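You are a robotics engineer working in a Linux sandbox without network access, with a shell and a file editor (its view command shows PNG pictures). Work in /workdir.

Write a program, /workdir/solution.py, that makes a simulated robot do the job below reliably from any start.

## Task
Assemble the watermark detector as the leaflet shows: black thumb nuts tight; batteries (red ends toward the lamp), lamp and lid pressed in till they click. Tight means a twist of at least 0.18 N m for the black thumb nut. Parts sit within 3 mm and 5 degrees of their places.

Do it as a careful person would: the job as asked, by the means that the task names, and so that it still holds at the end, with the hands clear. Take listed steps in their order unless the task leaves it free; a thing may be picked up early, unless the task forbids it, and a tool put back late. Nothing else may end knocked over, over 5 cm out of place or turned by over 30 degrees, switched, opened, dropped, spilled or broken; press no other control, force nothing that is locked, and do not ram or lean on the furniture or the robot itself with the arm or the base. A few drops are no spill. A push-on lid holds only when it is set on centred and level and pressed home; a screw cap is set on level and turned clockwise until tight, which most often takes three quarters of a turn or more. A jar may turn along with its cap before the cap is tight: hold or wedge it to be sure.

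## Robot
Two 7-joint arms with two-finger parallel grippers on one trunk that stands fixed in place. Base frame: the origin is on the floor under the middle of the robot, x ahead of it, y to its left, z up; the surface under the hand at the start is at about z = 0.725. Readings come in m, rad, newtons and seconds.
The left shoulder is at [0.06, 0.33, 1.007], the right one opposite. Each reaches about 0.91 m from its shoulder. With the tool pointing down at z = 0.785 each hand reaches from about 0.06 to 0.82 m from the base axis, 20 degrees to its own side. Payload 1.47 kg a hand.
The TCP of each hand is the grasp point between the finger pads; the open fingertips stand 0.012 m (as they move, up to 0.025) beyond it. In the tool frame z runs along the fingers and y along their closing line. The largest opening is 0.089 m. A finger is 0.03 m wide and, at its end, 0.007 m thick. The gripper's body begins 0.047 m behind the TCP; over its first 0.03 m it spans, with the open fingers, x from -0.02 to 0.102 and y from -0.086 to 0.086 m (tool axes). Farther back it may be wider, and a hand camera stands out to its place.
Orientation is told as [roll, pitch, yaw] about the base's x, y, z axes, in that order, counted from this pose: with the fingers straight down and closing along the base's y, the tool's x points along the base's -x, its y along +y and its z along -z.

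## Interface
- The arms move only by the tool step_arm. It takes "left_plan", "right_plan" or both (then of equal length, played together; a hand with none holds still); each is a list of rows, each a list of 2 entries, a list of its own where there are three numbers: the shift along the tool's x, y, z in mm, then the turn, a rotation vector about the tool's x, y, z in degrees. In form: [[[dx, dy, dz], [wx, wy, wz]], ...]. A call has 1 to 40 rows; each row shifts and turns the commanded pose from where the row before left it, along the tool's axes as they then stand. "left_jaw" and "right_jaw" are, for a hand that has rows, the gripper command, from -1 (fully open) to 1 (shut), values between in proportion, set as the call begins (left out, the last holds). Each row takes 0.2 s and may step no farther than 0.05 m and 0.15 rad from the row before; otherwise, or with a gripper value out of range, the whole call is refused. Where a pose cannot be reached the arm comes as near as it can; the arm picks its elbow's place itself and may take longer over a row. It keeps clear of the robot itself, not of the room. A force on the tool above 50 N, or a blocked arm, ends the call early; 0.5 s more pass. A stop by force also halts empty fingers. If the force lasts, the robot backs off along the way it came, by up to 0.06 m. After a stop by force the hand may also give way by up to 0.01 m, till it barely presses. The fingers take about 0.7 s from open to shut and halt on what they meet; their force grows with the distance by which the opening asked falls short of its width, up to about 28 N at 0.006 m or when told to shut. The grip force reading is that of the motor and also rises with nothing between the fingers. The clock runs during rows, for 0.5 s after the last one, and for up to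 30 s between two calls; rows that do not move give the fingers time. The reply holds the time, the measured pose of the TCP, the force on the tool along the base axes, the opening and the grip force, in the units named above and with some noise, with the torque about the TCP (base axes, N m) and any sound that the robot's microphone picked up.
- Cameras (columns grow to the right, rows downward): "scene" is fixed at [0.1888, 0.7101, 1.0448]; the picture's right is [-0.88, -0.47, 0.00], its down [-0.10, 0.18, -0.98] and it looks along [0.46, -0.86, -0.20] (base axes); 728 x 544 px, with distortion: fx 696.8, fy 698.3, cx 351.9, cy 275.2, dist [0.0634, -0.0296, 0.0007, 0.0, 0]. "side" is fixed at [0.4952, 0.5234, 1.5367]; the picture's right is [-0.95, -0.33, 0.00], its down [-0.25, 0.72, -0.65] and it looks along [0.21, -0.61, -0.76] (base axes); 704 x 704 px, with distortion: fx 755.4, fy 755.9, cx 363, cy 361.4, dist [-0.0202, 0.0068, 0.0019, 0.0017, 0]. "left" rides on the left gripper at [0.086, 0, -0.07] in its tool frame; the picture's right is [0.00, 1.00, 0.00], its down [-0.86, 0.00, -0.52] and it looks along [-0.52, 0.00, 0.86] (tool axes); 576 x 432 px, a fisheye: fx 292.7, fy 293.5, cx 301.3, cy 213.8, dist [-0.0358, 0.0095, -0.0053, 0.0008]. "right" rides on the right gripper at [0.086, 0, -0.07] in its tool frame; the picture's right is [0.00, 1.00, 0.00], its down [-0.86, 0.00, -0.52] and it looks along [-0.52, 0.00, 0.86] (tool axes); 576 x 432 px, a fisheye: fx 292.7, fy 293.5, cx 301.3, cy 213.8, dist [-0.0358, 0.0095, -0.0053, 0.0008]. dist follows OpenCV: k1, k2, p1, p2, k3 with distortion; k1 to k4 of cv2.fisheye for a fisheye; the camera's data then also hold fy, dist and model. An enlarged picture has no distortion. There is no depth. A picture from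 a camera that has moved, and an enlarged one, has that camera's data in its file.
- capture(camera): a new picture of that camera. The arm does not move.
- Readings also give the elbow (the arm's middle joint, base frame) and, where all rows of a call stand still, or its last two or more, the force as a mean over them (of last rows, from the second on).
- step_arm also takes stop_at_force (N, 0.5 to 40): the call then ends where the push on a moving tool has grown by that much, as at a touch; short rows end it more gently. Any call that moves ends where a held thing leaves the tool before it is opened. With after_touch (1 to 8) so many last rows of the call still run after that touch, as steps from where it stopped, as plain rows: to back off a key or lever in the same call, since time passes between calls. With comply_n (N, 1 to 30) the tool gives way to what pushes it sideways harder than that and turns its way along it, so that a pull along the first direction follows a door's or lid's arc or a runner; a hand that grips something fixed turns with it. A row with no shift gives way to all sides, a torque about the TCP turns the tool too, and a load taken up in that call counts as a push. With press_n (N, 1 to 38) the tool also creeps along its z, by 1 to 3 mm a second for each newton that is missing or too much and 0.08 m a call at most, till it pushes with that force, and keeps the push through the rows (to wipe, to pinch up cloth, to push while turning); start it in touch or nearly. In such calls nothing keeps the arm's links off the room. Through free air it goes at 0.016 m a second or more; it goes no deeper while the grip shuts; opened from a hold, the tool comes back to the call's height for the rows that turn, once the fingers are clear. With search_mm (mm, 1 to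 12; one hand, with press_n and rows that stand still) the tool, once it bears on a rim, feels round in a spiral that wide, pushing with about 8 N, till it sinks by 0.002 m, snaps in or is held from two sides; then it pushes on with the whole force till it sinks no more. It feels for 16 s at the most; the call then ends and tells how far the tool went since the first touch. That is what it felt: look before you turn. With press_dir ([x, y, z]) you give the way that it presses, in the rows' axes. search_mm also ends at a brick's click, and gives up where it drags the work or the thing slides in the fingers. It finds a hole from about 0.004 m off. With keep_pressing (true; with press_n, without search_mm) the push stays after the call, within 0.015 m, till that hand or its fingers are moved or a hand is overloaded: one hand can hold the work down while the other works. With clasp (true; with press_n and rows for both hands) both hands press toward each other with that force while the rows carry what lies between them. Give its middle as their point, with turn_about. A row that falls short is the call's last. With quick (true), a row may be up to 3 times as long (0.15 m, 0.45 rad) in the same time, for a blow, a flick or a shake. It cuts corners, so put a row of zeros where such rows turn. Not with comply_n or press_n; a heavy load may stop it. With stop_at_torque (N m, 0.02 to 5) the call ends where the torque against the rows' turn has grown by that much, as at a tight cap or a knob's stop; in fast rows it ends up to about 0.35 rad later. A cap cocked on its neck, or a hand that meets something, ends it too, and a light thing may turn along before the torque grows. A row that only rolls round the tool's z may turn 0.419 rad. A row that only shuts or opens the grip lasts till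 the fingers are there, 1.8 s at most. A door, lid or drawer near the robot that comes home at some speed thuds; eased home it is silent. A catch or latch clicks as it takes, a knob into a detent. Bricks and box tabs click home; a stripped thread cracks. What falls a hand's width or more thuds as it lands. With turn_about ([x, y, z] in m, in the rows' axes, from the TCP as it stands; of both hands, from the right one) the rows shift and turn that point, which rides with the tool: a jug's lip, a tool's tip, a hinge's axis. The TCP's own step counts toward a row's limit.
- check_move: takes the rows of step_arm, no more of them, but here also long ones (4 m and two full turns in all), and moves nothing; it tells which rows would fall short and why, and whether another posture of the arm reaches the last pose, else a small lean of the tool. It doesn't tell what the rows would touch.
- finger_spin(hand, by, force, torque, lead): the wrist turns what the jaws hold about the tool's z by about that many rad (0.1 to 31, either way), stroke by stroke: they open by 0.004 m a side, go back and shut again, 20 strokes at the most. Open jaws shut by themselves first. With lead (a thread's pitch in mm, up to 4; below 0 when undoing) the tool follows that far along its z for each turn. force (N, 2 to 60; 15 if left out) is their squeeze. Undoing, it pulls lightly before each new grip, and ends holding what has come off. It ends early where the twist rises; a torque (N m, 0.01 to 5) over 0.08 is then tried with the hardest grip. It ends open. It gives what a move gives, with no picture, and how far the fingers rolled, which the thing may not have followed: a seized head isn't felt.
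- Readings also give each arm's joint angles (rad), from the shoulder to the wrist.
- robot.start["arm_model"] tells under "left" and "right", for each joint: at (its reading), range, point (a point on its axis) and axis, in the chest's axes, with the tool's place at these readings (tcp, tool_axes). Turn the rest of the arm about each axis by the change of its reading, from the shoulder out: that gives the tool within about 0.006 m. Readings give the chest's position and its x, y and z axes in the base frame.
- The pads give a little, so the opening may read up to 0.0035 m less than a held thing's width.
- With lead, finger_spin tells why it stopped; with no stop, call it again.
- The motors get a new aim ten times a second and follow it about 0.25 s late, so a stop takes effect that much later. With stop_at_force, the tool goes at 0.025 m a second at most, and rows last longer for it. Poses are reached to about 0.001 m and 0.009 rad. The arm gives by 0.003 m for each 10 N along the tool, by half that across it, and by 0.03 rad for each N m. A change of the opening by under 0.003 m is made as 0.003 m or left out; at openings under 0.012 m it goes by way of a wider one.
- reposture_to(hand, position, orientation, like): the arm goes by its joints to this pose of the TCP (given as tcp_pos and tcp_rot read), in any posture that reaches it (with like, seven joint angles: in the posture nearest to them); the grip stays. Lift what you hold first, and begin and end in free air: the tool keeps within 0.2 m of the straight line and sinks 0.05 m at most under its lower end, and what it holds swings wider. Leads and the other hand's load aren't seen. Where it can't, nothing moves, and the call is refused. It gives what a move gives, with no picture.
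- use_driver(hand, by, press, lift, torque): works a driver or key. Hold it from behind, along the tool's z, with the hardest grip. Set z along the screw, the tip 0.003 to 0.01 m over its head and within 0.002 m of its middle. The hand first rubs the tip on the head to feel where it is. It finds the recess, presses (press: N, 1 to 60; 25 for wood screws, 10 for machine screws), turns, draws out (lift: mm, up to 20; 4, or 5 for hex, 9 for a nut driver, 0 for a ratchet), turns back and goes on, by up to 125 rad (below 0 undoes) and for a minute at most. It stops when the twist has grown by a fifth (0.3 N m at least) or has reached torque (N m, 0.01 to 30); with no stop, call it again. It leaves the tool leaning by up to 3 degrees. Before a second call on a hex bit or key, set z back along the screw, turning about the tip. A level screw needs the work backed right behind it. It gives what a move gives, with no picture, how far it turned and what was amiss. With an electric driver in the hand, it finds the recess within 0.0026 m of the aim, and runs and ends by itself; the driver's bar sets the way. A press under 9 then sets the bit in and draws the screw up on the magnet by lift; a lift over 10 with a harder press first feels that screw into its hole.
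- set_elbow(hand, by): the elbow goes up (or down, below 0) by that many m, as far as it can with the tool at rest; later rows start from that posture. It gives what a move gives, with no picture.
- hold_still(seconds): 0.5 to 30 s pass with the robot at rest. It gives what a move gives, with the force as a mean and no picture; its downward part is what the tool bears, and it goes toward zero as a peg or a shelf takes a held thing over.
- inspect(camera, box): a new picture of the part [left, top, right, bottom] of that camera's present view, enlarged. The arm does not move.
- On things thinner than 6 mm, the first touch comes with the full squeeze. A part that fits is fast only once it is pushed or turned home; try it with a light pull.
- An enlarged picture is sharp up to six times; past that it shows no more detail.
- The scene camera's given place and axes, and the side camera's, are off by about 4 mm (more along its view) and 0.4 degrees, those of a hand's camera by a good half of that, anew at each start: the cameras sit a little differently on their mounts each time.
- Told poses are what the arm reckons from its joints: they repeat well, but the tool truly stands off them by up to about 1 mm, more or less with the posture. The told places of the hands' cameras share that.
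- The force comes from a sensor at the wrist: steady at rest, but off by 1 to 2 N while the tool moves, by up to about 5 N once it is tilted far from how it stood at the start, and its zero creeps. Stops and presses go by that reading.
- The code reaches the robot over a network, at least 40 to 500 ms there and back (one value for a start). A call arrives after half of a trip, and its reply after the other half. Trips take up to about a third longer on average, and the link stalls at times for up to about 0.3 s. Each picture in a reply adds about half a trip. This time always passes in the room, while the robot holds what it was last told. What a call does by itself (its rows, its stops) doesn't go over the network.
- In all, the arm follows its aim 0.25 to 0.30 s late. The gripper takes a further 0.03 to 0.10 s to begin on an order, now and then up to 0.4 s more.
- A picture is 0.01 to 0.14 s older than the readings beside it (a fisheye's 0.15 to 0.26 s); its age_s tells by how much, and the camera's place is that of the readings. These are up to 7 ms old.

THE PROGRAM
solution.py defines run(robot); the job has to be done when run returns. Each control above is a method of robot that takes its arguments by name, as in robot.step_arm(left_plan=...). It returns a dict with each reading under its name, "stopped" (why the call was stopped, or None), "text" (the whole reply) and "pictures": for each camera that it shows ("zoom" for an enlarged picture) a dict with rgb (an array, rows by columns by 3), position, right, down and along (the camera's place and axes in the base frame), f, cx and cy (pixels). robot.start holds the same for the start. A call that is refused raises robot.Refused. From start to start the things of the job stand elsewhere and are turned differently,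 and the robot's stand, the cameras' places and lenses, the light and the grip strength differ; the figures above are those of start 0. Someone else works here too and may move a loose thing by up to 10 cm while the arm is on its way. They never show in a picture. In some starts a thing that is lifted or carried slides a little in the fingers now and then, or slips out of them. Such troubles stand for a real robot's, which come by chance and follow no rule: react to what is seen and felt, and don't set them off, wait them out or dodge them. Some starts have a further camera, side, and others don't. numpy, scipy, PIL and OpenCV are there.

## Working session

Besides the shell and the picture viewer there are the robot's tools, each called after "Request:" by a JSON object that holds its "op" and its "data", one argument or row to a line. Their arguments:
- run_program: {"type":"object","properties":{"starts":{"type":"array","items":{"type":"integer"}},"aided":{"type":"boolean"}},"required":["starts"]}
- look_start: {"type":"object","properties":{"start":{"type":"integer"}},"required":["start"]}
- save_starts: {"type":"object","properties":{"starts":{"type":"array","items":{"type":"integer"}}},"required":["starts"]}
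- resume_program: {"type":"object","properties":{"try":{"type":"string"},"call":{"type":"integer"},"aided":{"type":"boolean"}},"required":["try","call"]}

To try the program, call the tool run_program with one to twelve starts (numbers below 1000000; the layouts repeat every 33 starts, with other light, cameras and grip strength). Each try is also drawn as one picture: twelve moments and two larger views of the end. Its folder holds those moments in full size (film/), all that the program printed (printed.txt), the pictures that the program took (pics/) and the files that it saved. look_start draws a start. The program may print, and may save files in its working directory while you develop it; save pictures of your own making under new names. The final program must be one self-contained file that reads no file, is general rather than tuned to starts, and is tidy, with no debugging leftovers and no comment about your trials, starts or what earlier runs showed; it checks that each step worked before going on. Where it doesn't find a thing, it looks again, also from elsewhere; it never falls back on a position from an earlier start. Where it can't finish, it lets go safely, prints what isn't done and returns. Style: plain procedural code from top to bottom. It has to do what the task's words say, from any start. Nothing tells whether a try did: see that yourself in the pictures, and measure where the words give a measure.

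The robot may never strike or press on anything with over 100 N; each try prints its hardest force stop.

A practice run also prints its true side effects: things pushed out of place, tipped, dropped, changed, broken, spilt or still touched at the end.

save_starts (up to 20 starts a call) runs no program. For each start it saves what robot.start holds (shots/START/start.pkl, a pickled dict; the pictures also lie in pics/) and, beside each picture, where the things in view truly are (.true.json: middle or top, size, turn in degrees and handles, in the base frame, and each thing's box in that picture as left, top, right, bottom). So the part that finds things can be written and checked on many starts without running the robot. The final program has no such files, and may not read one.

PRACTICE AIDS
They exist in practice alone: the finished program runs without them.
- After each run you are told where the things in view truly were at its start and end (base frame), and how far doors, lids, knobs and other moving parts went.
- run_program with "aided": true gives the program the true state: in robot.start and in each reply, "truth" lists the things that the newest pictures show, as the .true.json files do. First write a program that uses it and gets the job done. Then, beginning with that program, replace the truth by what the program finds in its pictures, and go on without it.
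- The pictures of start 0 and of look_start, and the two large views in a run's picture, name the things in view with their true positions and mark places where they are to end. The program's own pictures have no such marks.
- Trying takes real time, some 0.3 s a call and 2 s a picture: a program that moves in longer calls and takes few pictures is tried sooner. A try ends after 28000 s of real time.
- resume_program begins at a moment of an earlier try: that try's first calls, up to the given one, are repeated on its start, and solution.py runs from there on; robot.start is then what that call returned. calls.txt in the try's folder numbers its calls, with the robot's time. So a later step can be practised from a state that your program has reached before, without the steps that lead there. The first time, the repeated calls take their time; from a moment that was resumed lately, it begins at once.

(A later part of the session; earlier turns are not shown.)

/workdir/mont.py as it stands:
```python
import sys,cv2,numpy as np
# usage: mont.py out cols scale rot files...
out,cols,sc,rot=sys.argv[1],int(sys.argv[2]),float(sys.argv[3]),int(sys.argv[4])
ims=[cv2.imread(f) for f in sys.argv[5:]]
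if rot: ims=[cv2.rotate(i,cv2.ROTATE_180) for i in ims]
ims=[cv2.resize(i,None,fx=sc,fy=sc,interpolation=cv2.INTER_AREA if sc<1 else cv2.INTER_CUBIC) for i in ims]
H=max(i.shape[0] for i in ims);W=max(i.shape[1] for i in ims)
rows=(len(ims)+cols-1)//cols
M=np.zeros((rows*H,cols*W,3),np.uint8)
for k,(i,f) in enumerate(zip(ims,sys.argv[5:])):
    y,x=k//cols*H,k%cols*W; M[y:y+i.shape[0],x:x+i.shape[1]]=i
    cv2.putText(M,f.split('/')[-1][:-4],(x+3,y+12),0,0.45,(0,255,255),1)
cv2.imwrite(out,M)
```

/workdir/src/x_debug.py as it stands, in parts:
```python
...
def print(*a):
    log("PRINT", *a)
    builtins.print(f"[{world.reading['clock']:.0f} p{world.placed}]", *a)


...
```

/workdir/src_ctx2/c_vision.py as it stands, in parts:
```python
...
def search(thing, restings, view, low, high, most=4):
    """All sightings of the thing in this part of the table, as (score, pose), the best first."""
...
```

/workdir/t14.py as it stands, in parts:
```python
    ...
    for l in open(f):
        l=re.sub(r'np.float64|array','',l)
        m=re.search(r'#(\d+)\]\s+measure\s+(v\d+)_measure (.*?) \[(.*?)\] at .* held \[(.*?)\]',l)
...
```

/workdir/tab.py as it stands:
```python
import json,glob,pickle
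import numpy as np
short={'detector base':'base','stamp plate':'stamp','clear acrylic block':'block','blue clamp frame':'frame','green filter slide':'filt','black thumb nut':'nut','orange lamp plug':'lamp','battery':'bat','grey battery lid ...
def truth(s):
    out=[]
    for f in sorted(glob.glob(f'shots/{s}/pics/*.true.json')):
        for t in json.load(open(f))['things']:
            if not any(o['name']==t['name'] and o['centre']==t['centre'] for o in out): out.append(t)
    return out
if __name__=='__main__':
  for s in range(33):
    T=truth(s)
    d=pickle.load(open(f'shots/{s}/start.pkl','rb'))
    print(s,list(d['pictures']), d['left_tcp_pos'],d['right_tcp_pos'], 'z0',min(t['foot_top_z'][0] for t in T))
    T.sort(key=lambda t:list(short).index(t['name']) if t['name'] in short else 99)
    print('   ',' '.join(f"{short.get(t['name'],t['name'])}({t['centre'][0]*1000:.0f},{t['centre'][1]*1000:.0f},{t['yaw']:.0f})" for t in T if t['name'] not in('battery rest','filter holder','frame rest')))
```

```bash
cd /workdir && python3 mont.py /tmp/m.png 4 0.8 0 runs/026_start0/v06[89]*.jpg runs/026_start0/v07[01]*.jpg runs/026_start10/v053*.jpg runs/026_start24/v047*.jpg runs/026_start8/v07[89]*.jpg runs/026_start10/v07[5-8]*.jpg; sed -n '/STEP 8/,/PRINT/p' runs/026_start10/log.txt | grep -E "STEP|PRINT|lowered|measure|seat_h|way|closed|sight" | sed 's/np.float64//g; s/array//g; s/  */ /g' | cut -c1-230 | head -30
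```

```text
[906 #514] STEP 8 battery
[906 #514] way ('left', (0.29), 'w', 50, 'grip', ([ 0. , 0. , 19.62, 127.29, 127.29, 0. ]), 'part', ([648. , 343.72, 736. ]), 'goal', None)
[917 #517] sight v074_sight battery [0.86 0.86 0.79] at [646.78 341.7 736.03] -102 base None
[924 #521] closed tcp [646.9 341.5 756.3] F [-1.1, -0.5, 2.4] T [0.02, -0.05, 0.0] gap 0.0499 gf 27.6 j7 -0.23
[936 #525] measure v075_measure battery [0.9 0.9 0.9 0.1 0.91 0.14] at [553.2 35.55 793.05] 102 base 0.91 held [-1.02 0.81 0.62 -0.09 -0.23 0.08] base [548.32 96.59 725.04 102.99]
[939 #527] measure v076_measure battery [0.62 0.84 0.84 0.28 0.84 0.33] at [550.08 34.18 775.05] 102 base 0.94 held [ 0.82 0.74 -1.37 -0.25 -0.18 0.27] base [548.11 96.72 725.14 102.94]
[941 #529] measure v077_measure battery [0.83 0.83 0.64 0.21 0.84 0.17] at [554.29 35.24 764.31] 103 base 0.94 held [-0.3 0.77 -1.39 -0.19 -0.19 0.2 ] base [548.53 96.82 725.14 102.93]
[946 #532] lowered True (0.0094,) tcp [552.9 33.8 780.8] F [0.0, -0.8, 0.1] T [0.11, -0.05, 0.05] gap 0.0499 gf 27.8 j7 1.75 [-0.19 0.1 8.42 0.23 0.21 -0.01]
[948 #535] measure v078_measure battery [0.83 0.83 0.61 0.17 0.89 0.52] at [554.38 35.51 764.47] 103 base 0.95 held [ 0.36 0.56 -1.37 -0.18 -0.19 0.18] base [548.07 96.73 725.12 102.84]
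[953 #538] lowered True (0.0094,) tcp [552.9 34.1 780.8] F [-0.1, -0.4, -0.1] T [0.12, -0.03, 0.05] gap 0.0499 gf 27.8 j7 1.75 [-0.11 -0.03 8.42 -0.29 0.1 0.04]
[956 #541] measure v079_measure battery [0.83 0.82 0.57 0.17 0.87 0.51] at [553.54 35.25 764.98] 103 base 0.94 held [ 0.08 0.78 -1.38 -0.25 -0.19 0.25] base [547.54 96.86 725.27 102.66]
[961 #545] lowered True (0.0094,) tcp [553.1 34.1 781.4] F [-0.3, -0.2, -0.1] T [0.16, -0.04, 0.06] gap 0.0499 gf 28.5 j7 1.76 [-0.13 -1.09 8.89 0.06 -0.13 -0.13]
[965 #548] measure v080_measure battery [0.82 0.82 0.59 0.18 0.89 0.54] at [552.55 34.66 764.47] 103 base 0.94 held [ 0.48 0.47 -1.37 -0.24 -0.19 0.23] base [547.02 96.46 724.98 102.28]
[974 #555] lowered True (0.0094,) tcp [550.3 33.4 780.1] F [-0.4, -0.4, -0.2] T [0.09, -0.06, 0.06] gap 0.0499 gf 27.6 j7 1.76 [-0.31 1.16 7.87 -0. -0.07 -0.19]
[977 #558] measure v081_measure battery [0.83 0.85 0.54 0.15 0.86 0.53] at [552.23 35.82 764.69] 103 base 0.94 held [ 0.36 0.49 -1.37 -0.16 -0.19 0.14] base [546.89 96.49 725.05 102.17]
[980 #560] lowered True (0.0094,) tcp [551.5 33.9 781.3] F [0.1, -1.0, -0.3] T [0.14, -0.04, 0.01] gap 0.0499 gf 28.3 j7 1.77 [-0.18 -0.45 9. 0.05 0.07 -0.11]
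[983 #563] measure v082_measure battery [0.8 0.8 0.59 0.18 0.87 0.51] at [551.9 35.55 764.42] 102 base 0.94 held [ 0.38 0.78 -1.37 -0.18 -0.19 0.17] base [546.31 96.79 725.01 101.99]
[986 #565] lowered True (0.0094,) tcp [549.3 33.7 780.5] F [-0.1, -0.2, -0.1] T [0.05, -0.04, 0.03] gap 0.0499 gf 28.2 j7 1.76 [ 0.01 1.01 8.24 -0.12 -0.18 0.22]
[989 #568] measure v083_measure battery [0.8 0.85 0.56 0.18 0.88 0.21] at [551.9 34.76 764.34] 102 base 0.93 held [ 0.25 0.92 -1.37 -0.22 -0.19 0.2 ] base [546.43 97.18 725.07 102. ]
[998 #575] lowered True (0.0094,) tcp [550.7 34.2 780.9] F [0.0, -0.4, 0.4] T [0.03, -0.04, 0.01] gap 0.0499 gf 28.4 j7 1.77 [-0.13 -0.33 8.57 0.05 0.19 -0.12]
[1001 #578] measure v084_measure battery [0.83 0.87 0.56 0.17 0.87 0.53] at [550.8 36.15 764.66] 102 base 0.94 held [ 0.09 0.73 -1.37 -0.21 -0.2 0.19] base [545.8 97.31 725.12 101.71]
[1009 #585] lowered True (0.0094,) tcp [550.5 34.4 781.4] F [-0.2, -0.8, 0.0] T [0.2, -0.03, 0.05] gap 0.0499 gf 27.8 j7 1.77 [-0.39 -1.32 9.02 -0.18 0.19 0.19]
[1012 #588] measure v085_measure battery [0.82 0.83 0.6 0.21 0.84 0.19] at [548.93 34.78 764.71] 101 base 0.94 held [ 0.5 0.66 -1.36 -0.19 -0.2 0.16] base [545.11 96.91 725.13 101.32]
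[1021 #595] lowered True (0.0094,) tcp [550. 34.2 781.7] F [-0.3, -0.5, 0.4] T [0.14, -0.06, 0.06] gap 0.0499 gf 28.1 j7 1.78 [-0.32 -1.56 9.3 -0.18 0.09 0.04]
[1024 #598] measure v086_measure battery [0.82 0.84 0.58 0.17 0.9 0.54] at [550.36 35.33 763.27] 101 base 0.94 held [ 0.18 0.44 -1.36 -0.25 -0.2 0.21] base [544.95 96.68 725.15 101.21]
[1032 #605] lowered True (0.0094,) tcp [546.5 33.7 779.8] F [-0.1, -0.7, 0.1] T [0.05, -0.08, 0.03] gap 0.0499 gf 28.6 j7 1.78 [-0.09 1.41 7.39 0.04 -0.13 -0.02]
[1035 #608] measure v087_measure battery [0.85 0.85 0.47 0.16 0.9 0.48] at [549.75 35.6 764.28] 101 base 0.86 held [-0.2 0.47 -1.37 -0.21 -0.2 0.16] base [544.46 96.89 725.16 100.82]
[1044 #615] lowered True (0.0094,) tcp [547.8 34.6 781.4] F [-0.1, -1.2, 0.0] T [0.11, -0.08, 0.01] gap 0.0499 gf 27.7 j7 1.80 [ 0.1 -1.32 8.98 -0.07 0.19 -0.21]
[1046 #618] measure v088_measure battery [0.84 0.87 0.56 0.15 0.89 0.53] at [547.33 36.83 764.67] 101 base 0.94 held [ 0.48 0.47 -1.35 -0.24 -0.2 0.2 ] base [543.76 97.77 724.81 100.62]
[1050 #620] lowered True (0.0094,) tcp [545.3 33.3 781.9] F [-0.7, -0.1, 0.3] T [0.08, -0.07, 0.0] gap 0.0499 gf 27.8 j7 1.80 [-1.56 1.41 9.83 0.21 -0.35 -0.05]
```

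View /tmp/m.png

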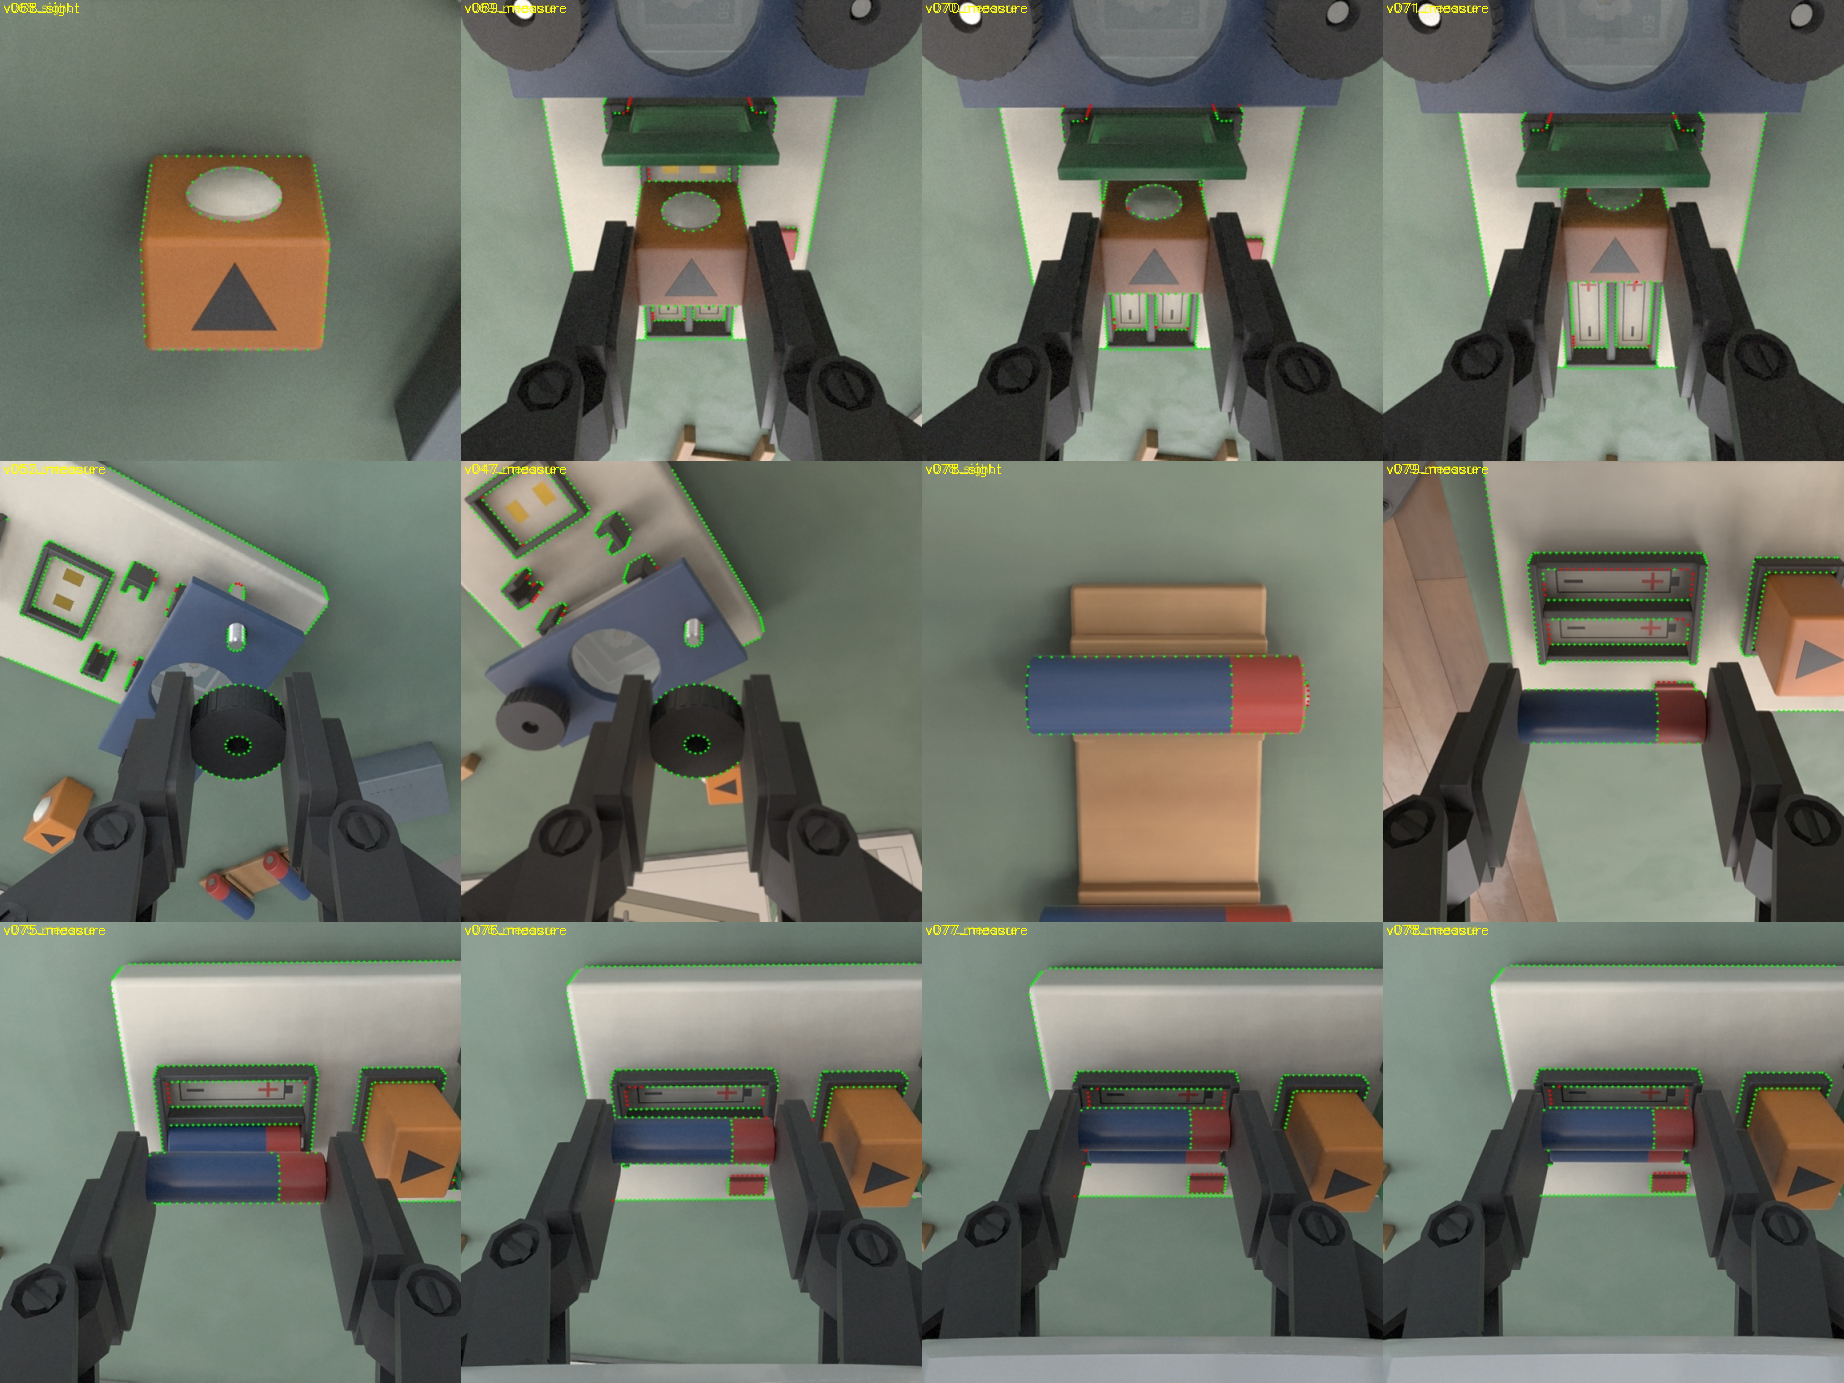

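```bash
cd /workdir && cat > t15.py <<'EOF'
import re,glob,sys
for f in sorted(glob.glob(sys.argv[1])):
    print(f.split('/')[1]); last=None; row=''
    for l in open(f):
        l=re.sub(r'np.float64|array','',l)
        if 'calibrated' in l and 'CAL'+l.split()[3] not in row: 
            m=re.search(r'calibrated\s+(\w+) .*\] \[(.*)\]',l)
            if m and (f,m.group(1)) not in globals().setdefault('seen',set()): seen.add((f,m.group(1))); print('   cal',m.group(1),re.sub(' +',' ',m.group(2)))
        m=re.search(r"way \('(\w+)'.*'w', (\d+), 'grip', \(\[(.*?)\]",l)
        if m: hand=m.group(1)[0]; w=m.group(2); n=0
        m=re.search(r'#(\d+)\]\s+measure\s+(v\d+)_measure (.*?) \[(.*?)\] at .* held \[(.*?)\]',l)
        if m:
            h=[float(x) for x in m.group(5).split()]; sc=[float(x) for x in m.group(4).split()]
            last=f"   {hand} w{w} {m.group(2)} {m.group(3)[:10]:10} s {max(sc):.2f} x {h[0]:5.1f} y {h[1]:5.1f} z {h[2]:5.1f} ry {h[4]:5.1f}"
        m=re.search(r'lowered (\w+) \(([\d.]+),\) .*F \[(.*?)\].*j7 \S+ \[(.*?)\]',l)
        if m and last:
            n+=1
            h=[float(x) for x in m.group(4).split()]
            if n<=3: print(last,'| stop',m.group(1)[0],f'{h[0]:5.1f} {h[1]:5.1f} {h[2]:5.1f}','Fz',m.group(3).split(',')[2])
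            last=None
EOF
python3 t15.py 'runs/026_start10/log.txt'; python3 t15.py 'runs/026_start24/log.txt';python3 t15.py 'runs/026_start8/log.txt';python3 t15.py 'runs/026_start0/log.txt'; python3 t15.py 'runs/026_start13/log.txt'; python3 t15.py 'runs/026_start6/log.txt'
```

```text
026_start10
   cal left  1.05 -0.9 -1.05 -0.04 0.19 0.09
   l w40 v023 stamp plat s 0.92 x   1.6 y  -0.6 z   0.4 ry   0.8 | stop T  -0.0  -0.2   0.4 Fz  0.9
   cal right  1.16 -2.13 3.29 0.13 0.3 0.12
   r w40 v028 clear acry s 0.86 x  -1.0 y  -0.4 z   1.2 ry  -1.2 | stop T   0.9   0.3   5.2 Fz  0.8
   r w40 v029 clear acry s 0.87 x  -0.7 y  -0.5 z   1.3 ry  -1.1 | stop T   0.6   0.8   5.0 Fz  0.3
   r w40 v030 clear acry s 0.86 x  -0.8 y  -0.2 z   1.2 ry  -1.1 | stop T  -0.6  -1.4   6.5 Fz  0.8
   r w48 v042 blue clamp s 0.91 x  -0.0 y  -0.4 z   0.7 ry  -0.2 | stop F   0.6  -0.4   0.1 Fz  3.4
   l w26 v048 black thum s 0.63 x  -1.1 y   0.8 z  -0.3 ry   0.1 | stop T   0.6  -0.2   5.6 Fz  0.4
   l w26 v055 black thum s 0.44 x  -0.7 y   0.1 z  -3.8 ry  -0.3 | stop T   0.0   0.1   5.2 Fz  0.2
   l w4 v061 green filt s 0.17 x  -4.7 y  -0.3 z   6.4 ry   4.6 | stop F   0.3  -0.3  -2.4 Fz  0.1
   l w30 v066 orange lam s 0.63 x  -2.5 y  -0.5 z  -0.2 ry   0.3 | stop T  -0.7   0.0   5.2 Fz  0.6
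   l w30 v067 orange lam s 0.63 x  -2.3 y  -0.4 z  -0.3 ry   0.7 | stop F  -0.3   0.1   1.3 Fz  4.3
   l w50 v072 battery    s 0.92 x  -2.5 y   1.1 z   0.6 ry   0.2 | stop T   0.2  -0.7   4.8 Fz  0.5
   l w50 v077 battery    s 0.84 x  -0.3 y   0.8 z  -1.4 ry  -0.2 | stop T  -0.2   0.1   8.4 Fz  0.1
   l w50 v078 battery    s 0.89 x   0.4 y   0.6 z  -1.4 ry  -0.2 | stop T  -0.1  -0.0   8.4 Fz  -0.1
   l w50 v079 battery    s 0.87 x   0.1 y   0.8 z  -1.4 ry  -0.2 | stop T  -0.1  -1.1   8.9 Fz  -0.1
   l w50 v094 battery    s 0.78 x   0.3 y  -0.8 z   0.9 ry  -0.0 | stop T  -0.2  -0.1   6.5 Fz  0.2
   l w47 v099 grey batte s 0.89 x  -0.7 y  -0.3 z   0.0 ry  -0.6 | stop F  -0.4   0.3   1.0 Fz  2.2
026_start24
   cal right  1.66 -0.87 1.49 0.25 0.06 0.02
   r w40 v028 stamp plat s 0.85 x   0.7 y   0.4 z   0.4 ry  -0.1 | stop T   0.1   0.1   0.5 Fz  0.7
   r w40 v033 clear acry s 0.80 x   0.6 y  -0.2 z   3.5 ry  -2.8 | stop T   0.2   0.6  -0.1 Fz  0.5
   cal left -0.23 1.27 -4.47 0.13 0.03 0.03
   l w48 v038 blue clamp s 0.64 x   0.1 y   0.8 z   3.4 ry  -0.2 | stop T   0.6  -0.7   0.4 Fz  0.6
   l w26 v043 black thum s 0.35 x  -1.8 y   0.2 z  -0.1 ry   0.5 | stop T   0.8  -0.5   5.2 Fz  0.5
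   r w26 v049 black thum s 0.65 x  -0.6 y   0.2 z  -2.3 ry  -0.0 | stop F   0.4  -0.1   5.5 Fz  3.3
026_start8
   cal right  0.1 0.05 0.02 -0.01 -0.06 -0.04
   r w40 v035 stamp plat s 0.70 x   0.3 y  -0.1 z   0.3 ry   0.1 | stop F   0.4  -0.1   0.7 Fz  4.2
   r w40 v040 clear acry s 0.94 x   2.2 y  -0.1 z   2.5 ry  -3.2 | stop F   0.4   0.1   0.4 Fz  2.9
   r w48 v045 blue clamp s 0.84 x  -1.7 y   0.1 z   3.6 ry   2.0 | stop T   0.8   0.1   3.7 Fz  -0.4
   r w48 v046 blue clamp s 0.83 x  -1.6 y   0.1 z   3.5 ry   2.2 | stop T   0.6  -0.0   0.9 Fz  0.6
   r w26 v053 black thum s 0.58 x  -1.2 y  -0.1 z   0.3 ry  -0.3 | stop F   0.4  -0.3   5.5 Fz  3.3
   r w26 v064 black thum s 0.66 x  -0.7 y   0.1 z  -0.1 ry   0.1 | stop F   0.1  -0.0   5.9 Fz  3.3
   cal left  2.15 1.08 -4.49 0.12 0.01 -0.02
   l w4 v070 green filt s 0.24 x   0.9 y   0.7 z  -0.2 ry   0.9 | stop F   0.3   0.2   0.1 Fz  4.0
   l w30 v075 orange lam s 0.38 x  -0.1 y   0.5 z  -0.0 ry  -0.2 | stop T   0.3  -0.5   4.0 Fz  -0.8
   l w30 v076 orange lam s 0.38 x  -0.3 y   0.5 z  -0.0 ry  -0.2 | stop F  -0.3  -0.6   1.4 Fz  2.5
   l w50 v081 battery    s 0.50 x   2.7 y  -0.7 z  -4.0 ry   0.3 | stop T   0.0  -0.6   6.7 Fz  -0.7
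   l w50 v082 battery    s 0.50 x   3.0 y  -0.6 z  -3.9 ry   0.3 | stop T   0.0   0.1   6.5 Fz  -0.1
   l w50 v088 battery    s 0.87 x   0.4 y  -0.6 z  -0.0 ry  -0.1 | stop T  -0.2  -0.2   7.7 Fz  -0.2
   l w50 v089 battery    s 0.85 x   0.1 y  -0.5 z  -0.0 ry  -0.1 | stop T   0.1  -0.3   7.2 Fz  -0.5
   l w50 v090 battery    s 0.66 x   0.1 y  -0.3 z  -0.0 ry  -0.1 | stop T   1.0  -0.4   9.0 Fz  0.5
   l w47 v097 grey batte s 0.95 x  -0.0 y   0.4 z   0.5 ry  -0.4 | stop F   0.1  -0.5   1.0 Fz  1.5
026_start0
   cal right -0.82 1.1 0.54 -0.17 0.08 -0.05
   r w40 v034 stamp plat s 0.94 x  -0.7 y  -0.2 z  -0.2 ry  -0.1 | stop T  -0.4  -0.4  14.6 Fz  -1.0
   r w40 v035 stamp plat s 0.92 x  -0.3 y   0.1 z  -0.0 ry   0.0 | stop T   0.1  -0.6   0.8 Fz  0.3
   r w40 v040 clear acry s 0.95 x   0.2 y  -0.0 z   0.3 ry  -0.1 | stop T   0.0  -0.1   5.7 Fz  0.1
   r w40 v041 clear acry s 0.94 x   0.1 y   0.0 z   0.3 ry  -0.2 | stop F   0.3   0.3  -0.2 Fz  2.6
   r w48 v046 blue clamp s 0.89 x  -0.3 y  -0.1 z   0.7 ry   0.0 | stop F   0.3  -0.2   0.1 Fz  1.9
   cal left -2.08 1.66 2.47 -0.23 0.1 0.09
   l w26 v052 black thum s 0.64 x  -0.5 y   0.5 z   0.2 ry   0.0 | stop F   0.2  -1.0   5.7 Fz  3.8
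   l w26 v060 black thum s 0.46 x  -0.3 y   0.2 z  -0.0 ry  -0.2 | stop T   0.4  -0.7   5.5 Fz  0.8
   l w4 v066 green filt s 0.13 x   1.3 y   0.0 z  -0.5 ry  -0.5 | stop T  -0.6  -0.1   0.8 Fz  1.2
   l w30 v071 orange lam s 0.11 x   1.2 y  -0.5 z   7.0 ry  -4.3 | stop F  -1.3  -0.4   2.0 Fz  4.1
   l w50 v076 battery    s 0.77 x   2.9 y   0.3 z   2.7 ry   0.0 | stop T  -0.0  -0.1   5.4 Fz  1.0
   l w50 v081 battery    s 0.87 x   0.0 y   0.6 z   0.9 ry  -0.1 | stop F   0.1  -0.7   5.0 Fz  4.0
   l w47 v086 grey batte s 0.49 x  -1.0 y  -0.2 z  -0.1 ry   0.8 | stop T  -0.2   0.2   7.6 Fz  1.3
   l w47 v087 grey batte s 0.50 x  -0.9 y  -0.2 z   0.1 ry   0.9 | stop T   0.3   0.3   1.6 Fz  1.2
026_start13
   cal right  1.31 -1.06 -2.48 -0.27 -0.08 -0.06
   r w40 v034 stamp plat s 0.63 x   0.8 y   0.1 z   2.0 ry  -0.3 | stop T   0.1   0.7   0.4 Fz  0.8
   r w40 v039 clear acry s 0.87 x  -0.6 y   0.0 z   0.6 ry  -0.9 | stop T  -0.0  -0.5   4.8 Fz  -0.3
   r w40 v040 clear acry s 0.87 x  -0.8 y   0.0 z   0.8 ry  -1.0 | stop T  -0.0  -0.5   4.5 Fz  -0.7
   r w40 v041 clear acry s 0.88 x  -1.0 y   0.2 z   0.8 ry  -1.0 | stop T   0.8   0.4   6.2 Fz  0.2
   r w48 v055 blue clamp s 0.78 x  -0.4 y   0.2 z   0.1 ry  -0.2 | stop F   0.4   0.8   0.3 Fz  2.5
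   r w26 v060 black thum s 0.64 x  -0.6 y  -0.1 z   0.1 ry   0.7 | stop T   0.6   0.4   5.9 Fz  0.7
   r w26 v066 black thum s 0.63 x  -1.1 y  -0.1 z   0.4 ry   0.3 | stop F   0.2  -0.1   6.1 Fz  3.4
   cal left  0.56 -0.77 1.34 0.12 0.22 0.11
   l w4 v072 green filt s 0.39 x   1.5 y  -0.2 z   4.1 ry  -0.1 | stop T   0.0   0.0   0.5 Fz  0.6
   l w30 v078 orange lam s 0.31 x  -0.9 y   1.1 z  -0.1 ry  -0.1 | stop T   0.4  -0.0   1.5 Fz  0.6
   l w50 v083 battery    s 0.60 x   0.1 y   0.2 z   0.1 ry   0.1 | stop T  -0.1  -0.3   5.0 Fz  -0.3
   l w50 v088 battery    s 0.81 x   0.3 y   0.4 z   0.5 ry   0.0 | stop T   0.2  -0.5   6.9 Fz  0.0
   l w50 v089 battery    s 0.82 x  -0.2 y   0.2 z   0.5 ry   0.0 | stop T   0.1   0.5   6.9 Fz  -0.3
   l w50 v090 battery    s 0.78 x   0.1 y   0.5 z   0.5 ry   0.0 | stop T   0.2   0.9   6.4 Fz  0.4
   l w47 v095 grey batte s 0.97 x   1.4 y   0.7 z   4.8 ry  -1.1 | stop F   0.5   0.1   0.8 Fz  3.9
026_start6
   cal left  1.54 2.58 1.27 -0.1 0. -0.02
   l w40 v020 stamp plat s 0.92 x   0.2 y   0.2 z  -1.0 ry  -0.1 | stop T  -0.1  -0.4   0.6 Fz  0.5
   cal right  2.85 0.77 0.27 -0.03 -0. -0.03
   r w40 v025 clear acry s 0.90 x  -0.0 y   0.5 z   0.6 ry  -1.1 | stop T   0.5  -0.8  -0.0 Fz  0.3
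   r w48 v030 blue clamp s 0.89 x  -0.1 y   0.3 z  -0.5 ry  -0.2 | stop F   0.9   0.1   0.5 Fz  3.7
   l w26 v035 black thum s 0.65 x   0.4 y   0.5 z  -0.1 ry   0.1 | stop T  -0.1   0.4   6.0 Fz  0.3
   l w26 v042 black thum s 0.72 x  -0.7 y   0.1 z  -0.6 ry   0.1 | stop T  -0.1  -0.7   5.8 Fz  0.0
   l w4 v048 green filt s 0.22 x  -0.2 y   0.1 z   0.2 ry   0.6 | stop T   0.6  -0.7  15.5 Fz  -0.1
   l w4 v049 green filt s 0.24 x  -0.5 y   0.4 z   0.2 ry   0.6 | stop T   0.5  -0.9  15.4 Fz  0.1
   l w4 v050 green filt s 0.23 x  -0.4 y   0.6 z   0.2 ry   0.7 | stop T   0.4  -0.8  15.3 Fz  0.0
   l w30 v056 orange lam s 0.15 x  -0.7 y   0.2 z   0.7 ry  -0.1 | stop T  -0.1  -0.3   4.0 Fz  -0.1
   l w30 v057 orange lam s 0.15 x  -0.5 y   0.5 z   0.7 ry   0.1 | stop T   0.2  -0.1   1.6 Fz  0.0
   l w50 v062 battery    s 0.88 x   2.2 y   0.8 z  -1.8 ry  -0.2 | stop T  -0.4  -0.6   6.6 Fz  -2.3
   l w50 v067 battery    s 0.84 x  -0.8 y   0.2 z   0.5 ry  -0.1 | stop T   0.4   0.0   4.5 Fz  -0.3
   l w47 v072 grey batte s 0.60 x   0.4 y   0.4 z  -0.8 ry   0.1 | stop F   0.1  -0.8   1.7 Fz  4.6
```

```bash
cd /workdir && for f in 026_start10 026_start24 025_start0; do echo == $f; grep -B6 -A8 "left the tool" runs/$f/log.txt | sed 's/np.float64//g; s/array//g; s/  */ /g' | cut -c1-260 | head -18; done; python3 -c "import mujoco" 
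```

```text
== 026_start10
[220 #135] STEP 2 blue clamp frame
[220 #135] CHECKPOINT 2 call 135
[220 #135] way ('right', (0.75), 'w', 48, 'grip', ([ 0. , 0. , 12.92, 127.29, -127.29, -0. ]), 'part', ([670.14, -99.33, 740. ]), 'goal', None)
[220 #135] calibrated right ['left', 'right'] [ 1.16 -2.13 3.29 0.13 0.3 0.12]
[225 #137] sight v035_sight blue clamp frame [0.99 0.99 0.99] at [ 669.53 -100.94 739.9 ] 89 base None
[232 #141] closed tcp [ 669.6 -100.9 753. ] F [0.2, -0.3, 0.1] T [0.03, 0.03, 0.0] gap 0.0477 gf 27.5 j7 0.63
[234 #142] play right 5 {} tcp [ 669.9 -100.5 773.3] F [0.1, -0.3, 0.1] T [0.04, 0.01, 0.0] gap 0.0065 gf 2.8 j7 0.62 ['stopped in row 7 (right hand): the held thing left the tool; the commanded pose is now the measured one']
[234 #142] PRINT Trouble: the right hand was stopped on its way (stopped in row 7 (right hand): the held thing left the tool; the commanded pose is now the measured one)
[243 #145] play right 12 {'stop_at_force': 4} tcp [479.3 -84.5 749. ] F [0.2, -0.4, 0.4] T [0.02, 0.04, -0.01] gap 0.0 gf 22.7 j7 0.87 ['stopped in row 8 (right hand): the force on the tool changed by as much as was asked; the commanded pose now l']
[243 #145] lowered True (0.035, 4, 0.003) tcp [479.3 -84.5 749. ] F [0.2, -0.4, 0.4] T [0.02, 0.04, -0.01] gap 0.0 gf 22.7 j7 0.87 [-218.71 109.38 -41.7 0.11 -0.2 -15.79]
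[246 #147] STEP 2 blue clamp frame
[246 #147] way ('right', (0.74), 'w', 48, 'grip', ([ 0.01, 0.01, 22.94, 127.27, -127.27, 0. ]), 'part', ([479.29, -84.46, 728.03]), 'goal', None)
[246 #147] calibrated right ['left', 'right'] [ 1.16 -2.13 3.29 0.13 0.3 0.12]
[248 #149] sight FAILED v036_sight blue clamp frame [0. 0. 0. 0.] at [ 460.29 -108.46 740. ] 90 base None
[248 #149] PRINT Trouble: the blue clamp frame is not where it was
[252 #151] STEP 2 blue clamp frame
== 026_start24
[669 #347] STEP 5 green filter slide
[669 #347] CHECKPOINT 5 call 347
[669 #347] way ('left', (0.85), 'w', 4, 'grip', ([ 0. , 0. , 32.55, 127.29, -127.29, 0. ]), 'part', ([614.43, 289.65, 756. ]), 'goal', None)
[669 #347] calibrated left ['right', 'left'] [-0.23 1.27 -4.47 0.13 0.03 0.03]
[675 #349] sight v052_sight green filter slide [0.91 0.91 0.82] at [614.73 290.78 756.01] 64 base None
[684 #355] closed tcp [615.1 291.3 788.6] F [0.4, 0.0, 0.1] T [0.03, 0.06, 0.01] gap 0.004 gf 25.6 j7 -0.02
[688 #357] play left 11 {} tcp [553.4 195.6 874.7] F [0.3, -0.1, -0.3] T [0.02, 0.07, 0.01] gap 0.0 gf 22.4 j7 0.19 ['stopped in row 6 (left hand): the held thing left the tool; the commanded pose is now the measured one']
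[688 #357] PRINT Trouble: the left hand was stopped on its way (stopped in row 6 (left hand): the held thing left the tool; the commanded pose is now the measured one)
[691 #359] STEP 5 green filter slide
[696 #361] wide v053_wide
[696 #362] recognise v054_rec green filter slide [0. 0. 0. 0.] at [592.36 311.01 746.06] 128 base None
[696 #363] recognise v055_rec green filter slide [0. 0. 0.] at [490.17 327.86 755.97] 149 base None
[696 #364] recognise v056_rec green filter slide [0.09 0.18 0.08 0.13] at [606.35 177.99 756.08] 136 base None
[701 #366] wide v057_wide
[701 #367] recognise v058_rec green filter slide [0. 0.] at [634.65 290. 756.02] 63 base None
[701 #368] recognise v059_rec green filter slide [0.11 0.15 0.13 0.16] at [646.33 200.58 746.01] 44 base None
== 025_start0
[672 #412] lowered True (0.035, 4, 0.003) tcp [502.5 -9.7 787.2] F [-0.6, 0.1, 0.0] T [-0.05, -0.03, 0.02] gap 0.0039 gf 25.4 j7 1.98 [ 10.43 122.06 -16.97 0. -0.35 -176.36]
[675 #414] STEP 5 green filter slide
[675 #414] way ('left', (1.01), 'w', 4, 'grip', ([ 0.04, -0. , 32.56, 127.26, -127.26, -0.07]), 'part', ([500.45, -10.43, 746. ]), 'goal', None)
[675 #414] calibrated left ['right', 'left'] [-2.21 1.69 2.45 -0.25 0.1 0.09]
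[678 #416] sight v065_sight green filter slide [0.76 0.61 0.76] at [498.03 -11.16 746.11] 110 base None
[683 #420] closed tcp [498.3 -11.6 778.5] F [-0.5, 0.2, 0.4] T [-0.03, -0.06, 0.0] gap 0.0039 gf 25.8 j7 1.77
[688 #422] play left 8 {} tcp [621. 14.3 846.5] F [-0.5, 0.5, 0.3] T [-0.08, -0.07, 0.01] gap 0.0 gf 22.6 j7 2.07 ['stopped in row 10 (left hand): the held thing left the tool; the commanded pose is now the measured one']
[688 #422] PRINT Trying again: the left hand was stopped on its way (stopped in row 10 (left hand): the held thing left the tool; the commanded pose is now the measured one)
[691 #424] STEP 5 green filter slide
[698 #426] wide v066_wide
[698 #427] recognise v067_rec green filter slide [0. 0.] at [751.89 157.34 746.22] 100 base None
[698 #428] recognise v068_rec green filter slide [0. 0. 0. 0.] at [720.71 240.63 746.01] 64 base None
[698 #429] recognise v069_rec green filter slide [0. 0.] at [427.2 198.73 755.83] -0 base None
[702 #431] wide v070_wide
[702 #432] recognise v071_rec green filter slide [0. 0.] at [753.97 125.91 756.02] 80 base None
[702 #433] recognise v072_rec green filter slide [0. 0. 0.] at [743.61 225.84 745.94] 51 base None
```

```bash
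cd /workdir && cat expA.py | head -70; cat t2.py; cat build.sh
```

```text
def grab(number, height, hand="right"):
    point = (world.base @ seat_of(STEPS[number]))[:3, 3] + UP * (height + OVER_NUT)
    target = rolled(hand, point, -UP, -ROLL)
    travel(hand, shifted(target, UP * 0.04), 0.06)
    close_on(hand, target, 2 * NUT.half[0], 10 * MM, NUT.name)
    return point

def base_now(hand="right"):
    fit_base(look(hand, apply(world.base, np.array([POCKET - 20, 0, PLATE]) * MM), 0.085), assembly(world.placed)[1:])
    return np.r_[world.base[:3, 3] * 1000, heading(world.base) / DEG, LAST["base"]]

def fine(hand, by, row, **o):
    count = int(round(by / row))
    whole = np.array([0, 0, by / (2 * np.pi) * PITCH, 0, 0, by])
    return play(hand, [world.aim[hand] @ twist(whole * (i + 1) / count) for i in range(count)], **o)

def run(robot):
    restore(robot, "022_start5/cp_4.pk")
    world.robot.n = 263
    world.reading = robot.start
    world.aim = {h: tool(h) for h in HANDS}
    world.placed = 5
    world.loose = [p for p in world.loose if p.thing is not NUT]
    hand = "right"
    try:
        for number, h in ((4, 1.2), (3, 1.2), (4, 0), (3, 0), (4, 0), (3, 0)):
            point = grab(number, h * MM)
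            log("NUT", number, base_now())
            done = False
            for stroke in range(3):
                move(hand, shifted(world.aim[hand], -UP * 3 * MM), settle=1)
                while last_joint(hand) < ROLL - 0.8 and not done:
                    done = fine(hand, 0.8, 0.1, stop_at_torque=0.24)
                    if done or world.reading[hand + "_torque"][2] > 0.08:
                        log("   base", base_now())
                move(hand, at_height(world.aim[hand], point[2]))
                if done:
                    break
                play(hand, [], NUT_GAP, settle=1)
                turn(hand, -ROLL - last_joint(hand))
                play(hand, [], 0.0, settle=1)
            let_go(hand, NUT_GAP)
        log(seat_height(3), seat_height(4))
    except Exception:
        print(traceback.format_exc()[-900:])
import sys,pickle,time,glob
exec(''.join(open(f).read() for f in sorted(glob.glob('/workdir/src/[a-f]_*.py'))))
from tab import truth
ALL={t.name:t for t in (BASE,STAMP,BLOCK,FRAME,NUT,FILTER,LAMP,BATTERY,LID)}
def setup(s):
    d=pickle.load(open(f'shots/{s}/start.pkl','rb')); cache=getattr(world,'seatings',{}); begin(SimpleNamespace(start=d)); world.seatings=cache
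    for f in glob.glob(f'runs/020_start{s+33}/survey.pkl'):
        for v in pickle.load(open(f,'rb')): note_table(make_view(v['pic'],v['tool'],0.0888,np.eye(4),v['tint']))
    for t in truth(s):
        if t['name'] in ALL: remember(ALL[t['name']],pose((*t['centre'][:2],0),t['yaw']*DEG)@RESTINGS[t['name']][0])
    note_table(make_view(d['pictures']['left'],tool('left'),0.0888,np.eye(4)))
def picture():
    im=np.stack([world.bare*120,(room_map(surroundings()+assembly(0))>0)*200,world.paper*150],-1).astype(np.uint8)
    for j,x in enumerate(world.leaflets):
        if x<1.09: im[int((x-MAP_LOW[0])/MAP_STEP),j]=255
    im[footprint(assembly(0))]=(255,0,255)
    return im[::-1,::-1]
if __name__=='__main__':
  ims=[]
  for s in map(int,sys.argv[1:]):
    setup(s); t0=time.time(); o=f'{s} {outlook(0,world.base[None])[0]:.1f}'
    for _ in range(2):
        w=better_place(0)
        if not w: break
        o+=f' SLIDE {w.hand[0]}{w.cost:.1f} {np.round((w.goal-world.base)[:2,3]*1000)} {wrap(heading(w.goal)-heading(world.base))/DEG:.0f}'; world.base=w.goal
    ims.append(picture()); o+=f' {time.time()-t0:.0f}s'
    for n,step in enumerate(STEPS):
        w=choose(n)
        o+=' '+step.thing.name.split()[-1][:2]+':'+('--' if w is None else f'{w.hand[0] if w.goal is None else w.hand[0].upper()}{w.cost:.1f}')
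        if w: world.loose[:]=[p for p in world.loose if p is not w.part]
    print(o,f'{time.time()-t0:.0f}s',flush=True)
  print([len(v.cost) for v in world.seatings.values()])
  while len(ims)%6: ims.append(ims[0]*0)
  cv2.imwrite('/tmp/m.png',np.vstack([np.hstack(ims[i:i+6]) for i in range(0,len(ims),6)]))
#!/bin/bash
# ./build.sh final => clean file ; ./build.sh ['python line'] => debug build
cd /workdir
if [ "$1" = final ]; then cat src/[a-h]_*.py > solution.py; else cat src/[a-h]_*.py src/x_debug.py > solution.py; echo "$1" >> solution.py; fi
python3 -m py_compile solution.py
```

```bash
cd /workdir && python3 -c "
from tab import truth
for t in truth(0): print(t)
" | cut -c1-250; ls runs/026_start10/*sight*; python3 mont.py /tmp/m.png 4 0.7 0 runs/026_start10/v035_sight.jpg runs/026_start10/v039_sight.jpg runs/026_start24/v052_sight.jpg runs/026_start24/v056_rec.jpg $(grep -l . runs/026_start4/*rec.jpg | head -12)
```

```text
{'name': 'detector base', 'centre': [0.709, -0.027, 0.758], 'size': [0.205, 0.104, 0.066], 'yaw': 61.0, 'tilt': 0, 'foot_top_z': [0.725, 0.791], 'box': [105, 242, 223, 329]}
{'name': 'stamp plate', 'centre': [0.616, -0.217, 0.729], 'size': [0.04, 0.048, 0.008], 'yaw': -77.0, 'tilt': 0, 'foot_top_z': [0.725, 0.733], 'box': [57, 227, 83, 253]}
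{'name': 'clear acrylic block', 'centre': [0.681, -0.345, 0.735], 'size': [0.04, 0.048, 0.02], 'yaw': -122.0, 'tilt': 0, 'foot_top_z': [0.725, 0.745], 'box': [37, 249, 55, 277]}
{'name': 'blue clamp frame', 'centre': [0.719, -0.244, 0.74], 'size': [0.048, 0.094, 0.006], 'yaw': -86.0, 'tilt': 0, 'foot_top_z': [0.737, 0.743], 'box': [62, 263, 96, 300]}
{'name': 'green filter slide', 'centre': [0.753, 0.147, 0.756], 'size': [0.004, 0.048, 0.042], 'yaw': -100.0, 'tilt': 0, 'foot_top_z': [0.735, 0.777], 'box': [250, 302, 260, 338]}
{'name': 'black thumb nut', 'centre': [0.537, -0.147, 0.731], 'size': [0.026, 0.026, 0.013], 'yaw': -176.0, 'tilt': 0, 'foot_top_z': [0.725, 0.738], 'box': [70, 196, 85, 213]}
{'name': 'black thumb nut', 'centre': [0.508, 0.021, 0.731], 'size': [0.026, 0.026, 0.013], 'yaw': -127.0, 'tilt': 0, 'foot_top_z': [0.725, 0.738], 'box': [143, 175, 162, 195]}
{'name': 'orange lamp plug', 'centre': [0.591, 0.143, 0.741], 'size': [0.026, 0.03, 0.032], 'yaw': -43.0, 'tilt': 0, 'foot_top_z': [0.725, 0.757], 'box': [228, 222, 258, 255]}
{'name': 'battery', 'centre': [0.72, 0.258, 0.736], 'size': [0.05, 0.014, 0.014], 'yaw': -118.0, 'tilt': 7, 'foot_top_z': [0.728, 0.744], 'box': [306, 292, 336, 308]}
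{'name': 'battery', 'centre': [0.767, 0.234, 0.736], 'size': [0.05, 0.014, 0.014], 'yaw': -118.0, 'tilt': 7, 'foot_top_z': [0.728, 0.744], 'box': [292, 309, 321, 325]}
{'name': 'grey battery lid', 'centre': [0.511, 0.117, 0.734], 'size': [0.064, 0.047, 0.019], 'yaw': 26.0, 'tilt': 0, 'foot_top_z': [0.725, 0.744], 'box': [187, 152, 247, 214]}
{'name': 'battery rest', 'centre': [0.743, 0.247, 0.729], 'size': [0.036, 0.09, 0.008], 'yaw': -118.0, 'tilt': 0, 'foot_top_z': [0.725, 0.732], 'box': [297, 285, 335, 315]}
{'name': 'filter holder', 'centre': [0.753, 0.147, 0.735], 'size': [0.06, 0.04, 0.02], 'yaw': -10.0, 'tilt': 0, 'foot_top_z': [0.725, 0.745], 'box': [242, 295, 271, 326]}
{'name': 'frame rest', 'centre': [0.719, -0.244, 0.731], 'size': [0.068, 0.062, 0.012], 'yaw': -86.0, 'tilt': 0, 'foot_top_z': [0.725, 0.737], 'box': [76, 266, 98, 293]}
runs/026_start10/v020_sight.jpg
runs/026_start10/v020_sight.pkl
runs/026_start10/v025_sight.jpg
runs/026_start10/v025_sight.pkl
runs/026_start10/v035_sight.jpg
runs/026_start10/v035_sight.pkl
runs/026_start10/v036_sight.jpg
runs/026_start10/v036_sight.pkl
runs/026_start10/v039_sight.jpg
runs/026_start10/v039_sight.pkl
runs/026_start10/v044_sight.jpg
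runs/026_start10/v044_sight.pkl
runs/026_start10/v045_sight.jpg
runs/026_start10/v045_sight.pkl
runs/026_start10/v051_sight.jpg
runs/026_start10/v051_sight.pkl
runs/026_start10/v052_sight.jpg
runs/026_start10/v052_sight.pkl
runs/026_start10/v058_sight.jpg
runs/026_start10/v058_sight.pkl
runs/026_start10/v063_sight.jpg
runs/026_start10/v063_sight.pkl
runs/026_start10/v069_sight.jpg
runs/026_start10/v069_sight.pkl
runs/026_start10/v074_sight.jpg
runs/026_start10/v074_sight.pkl
runs/026_start10/v091_sight.jpg
runs/026_start10/v091_sight.pkl
runs/026_start10/v096_sight.jpg
runs/026_start10/v096_sight.pkl
```

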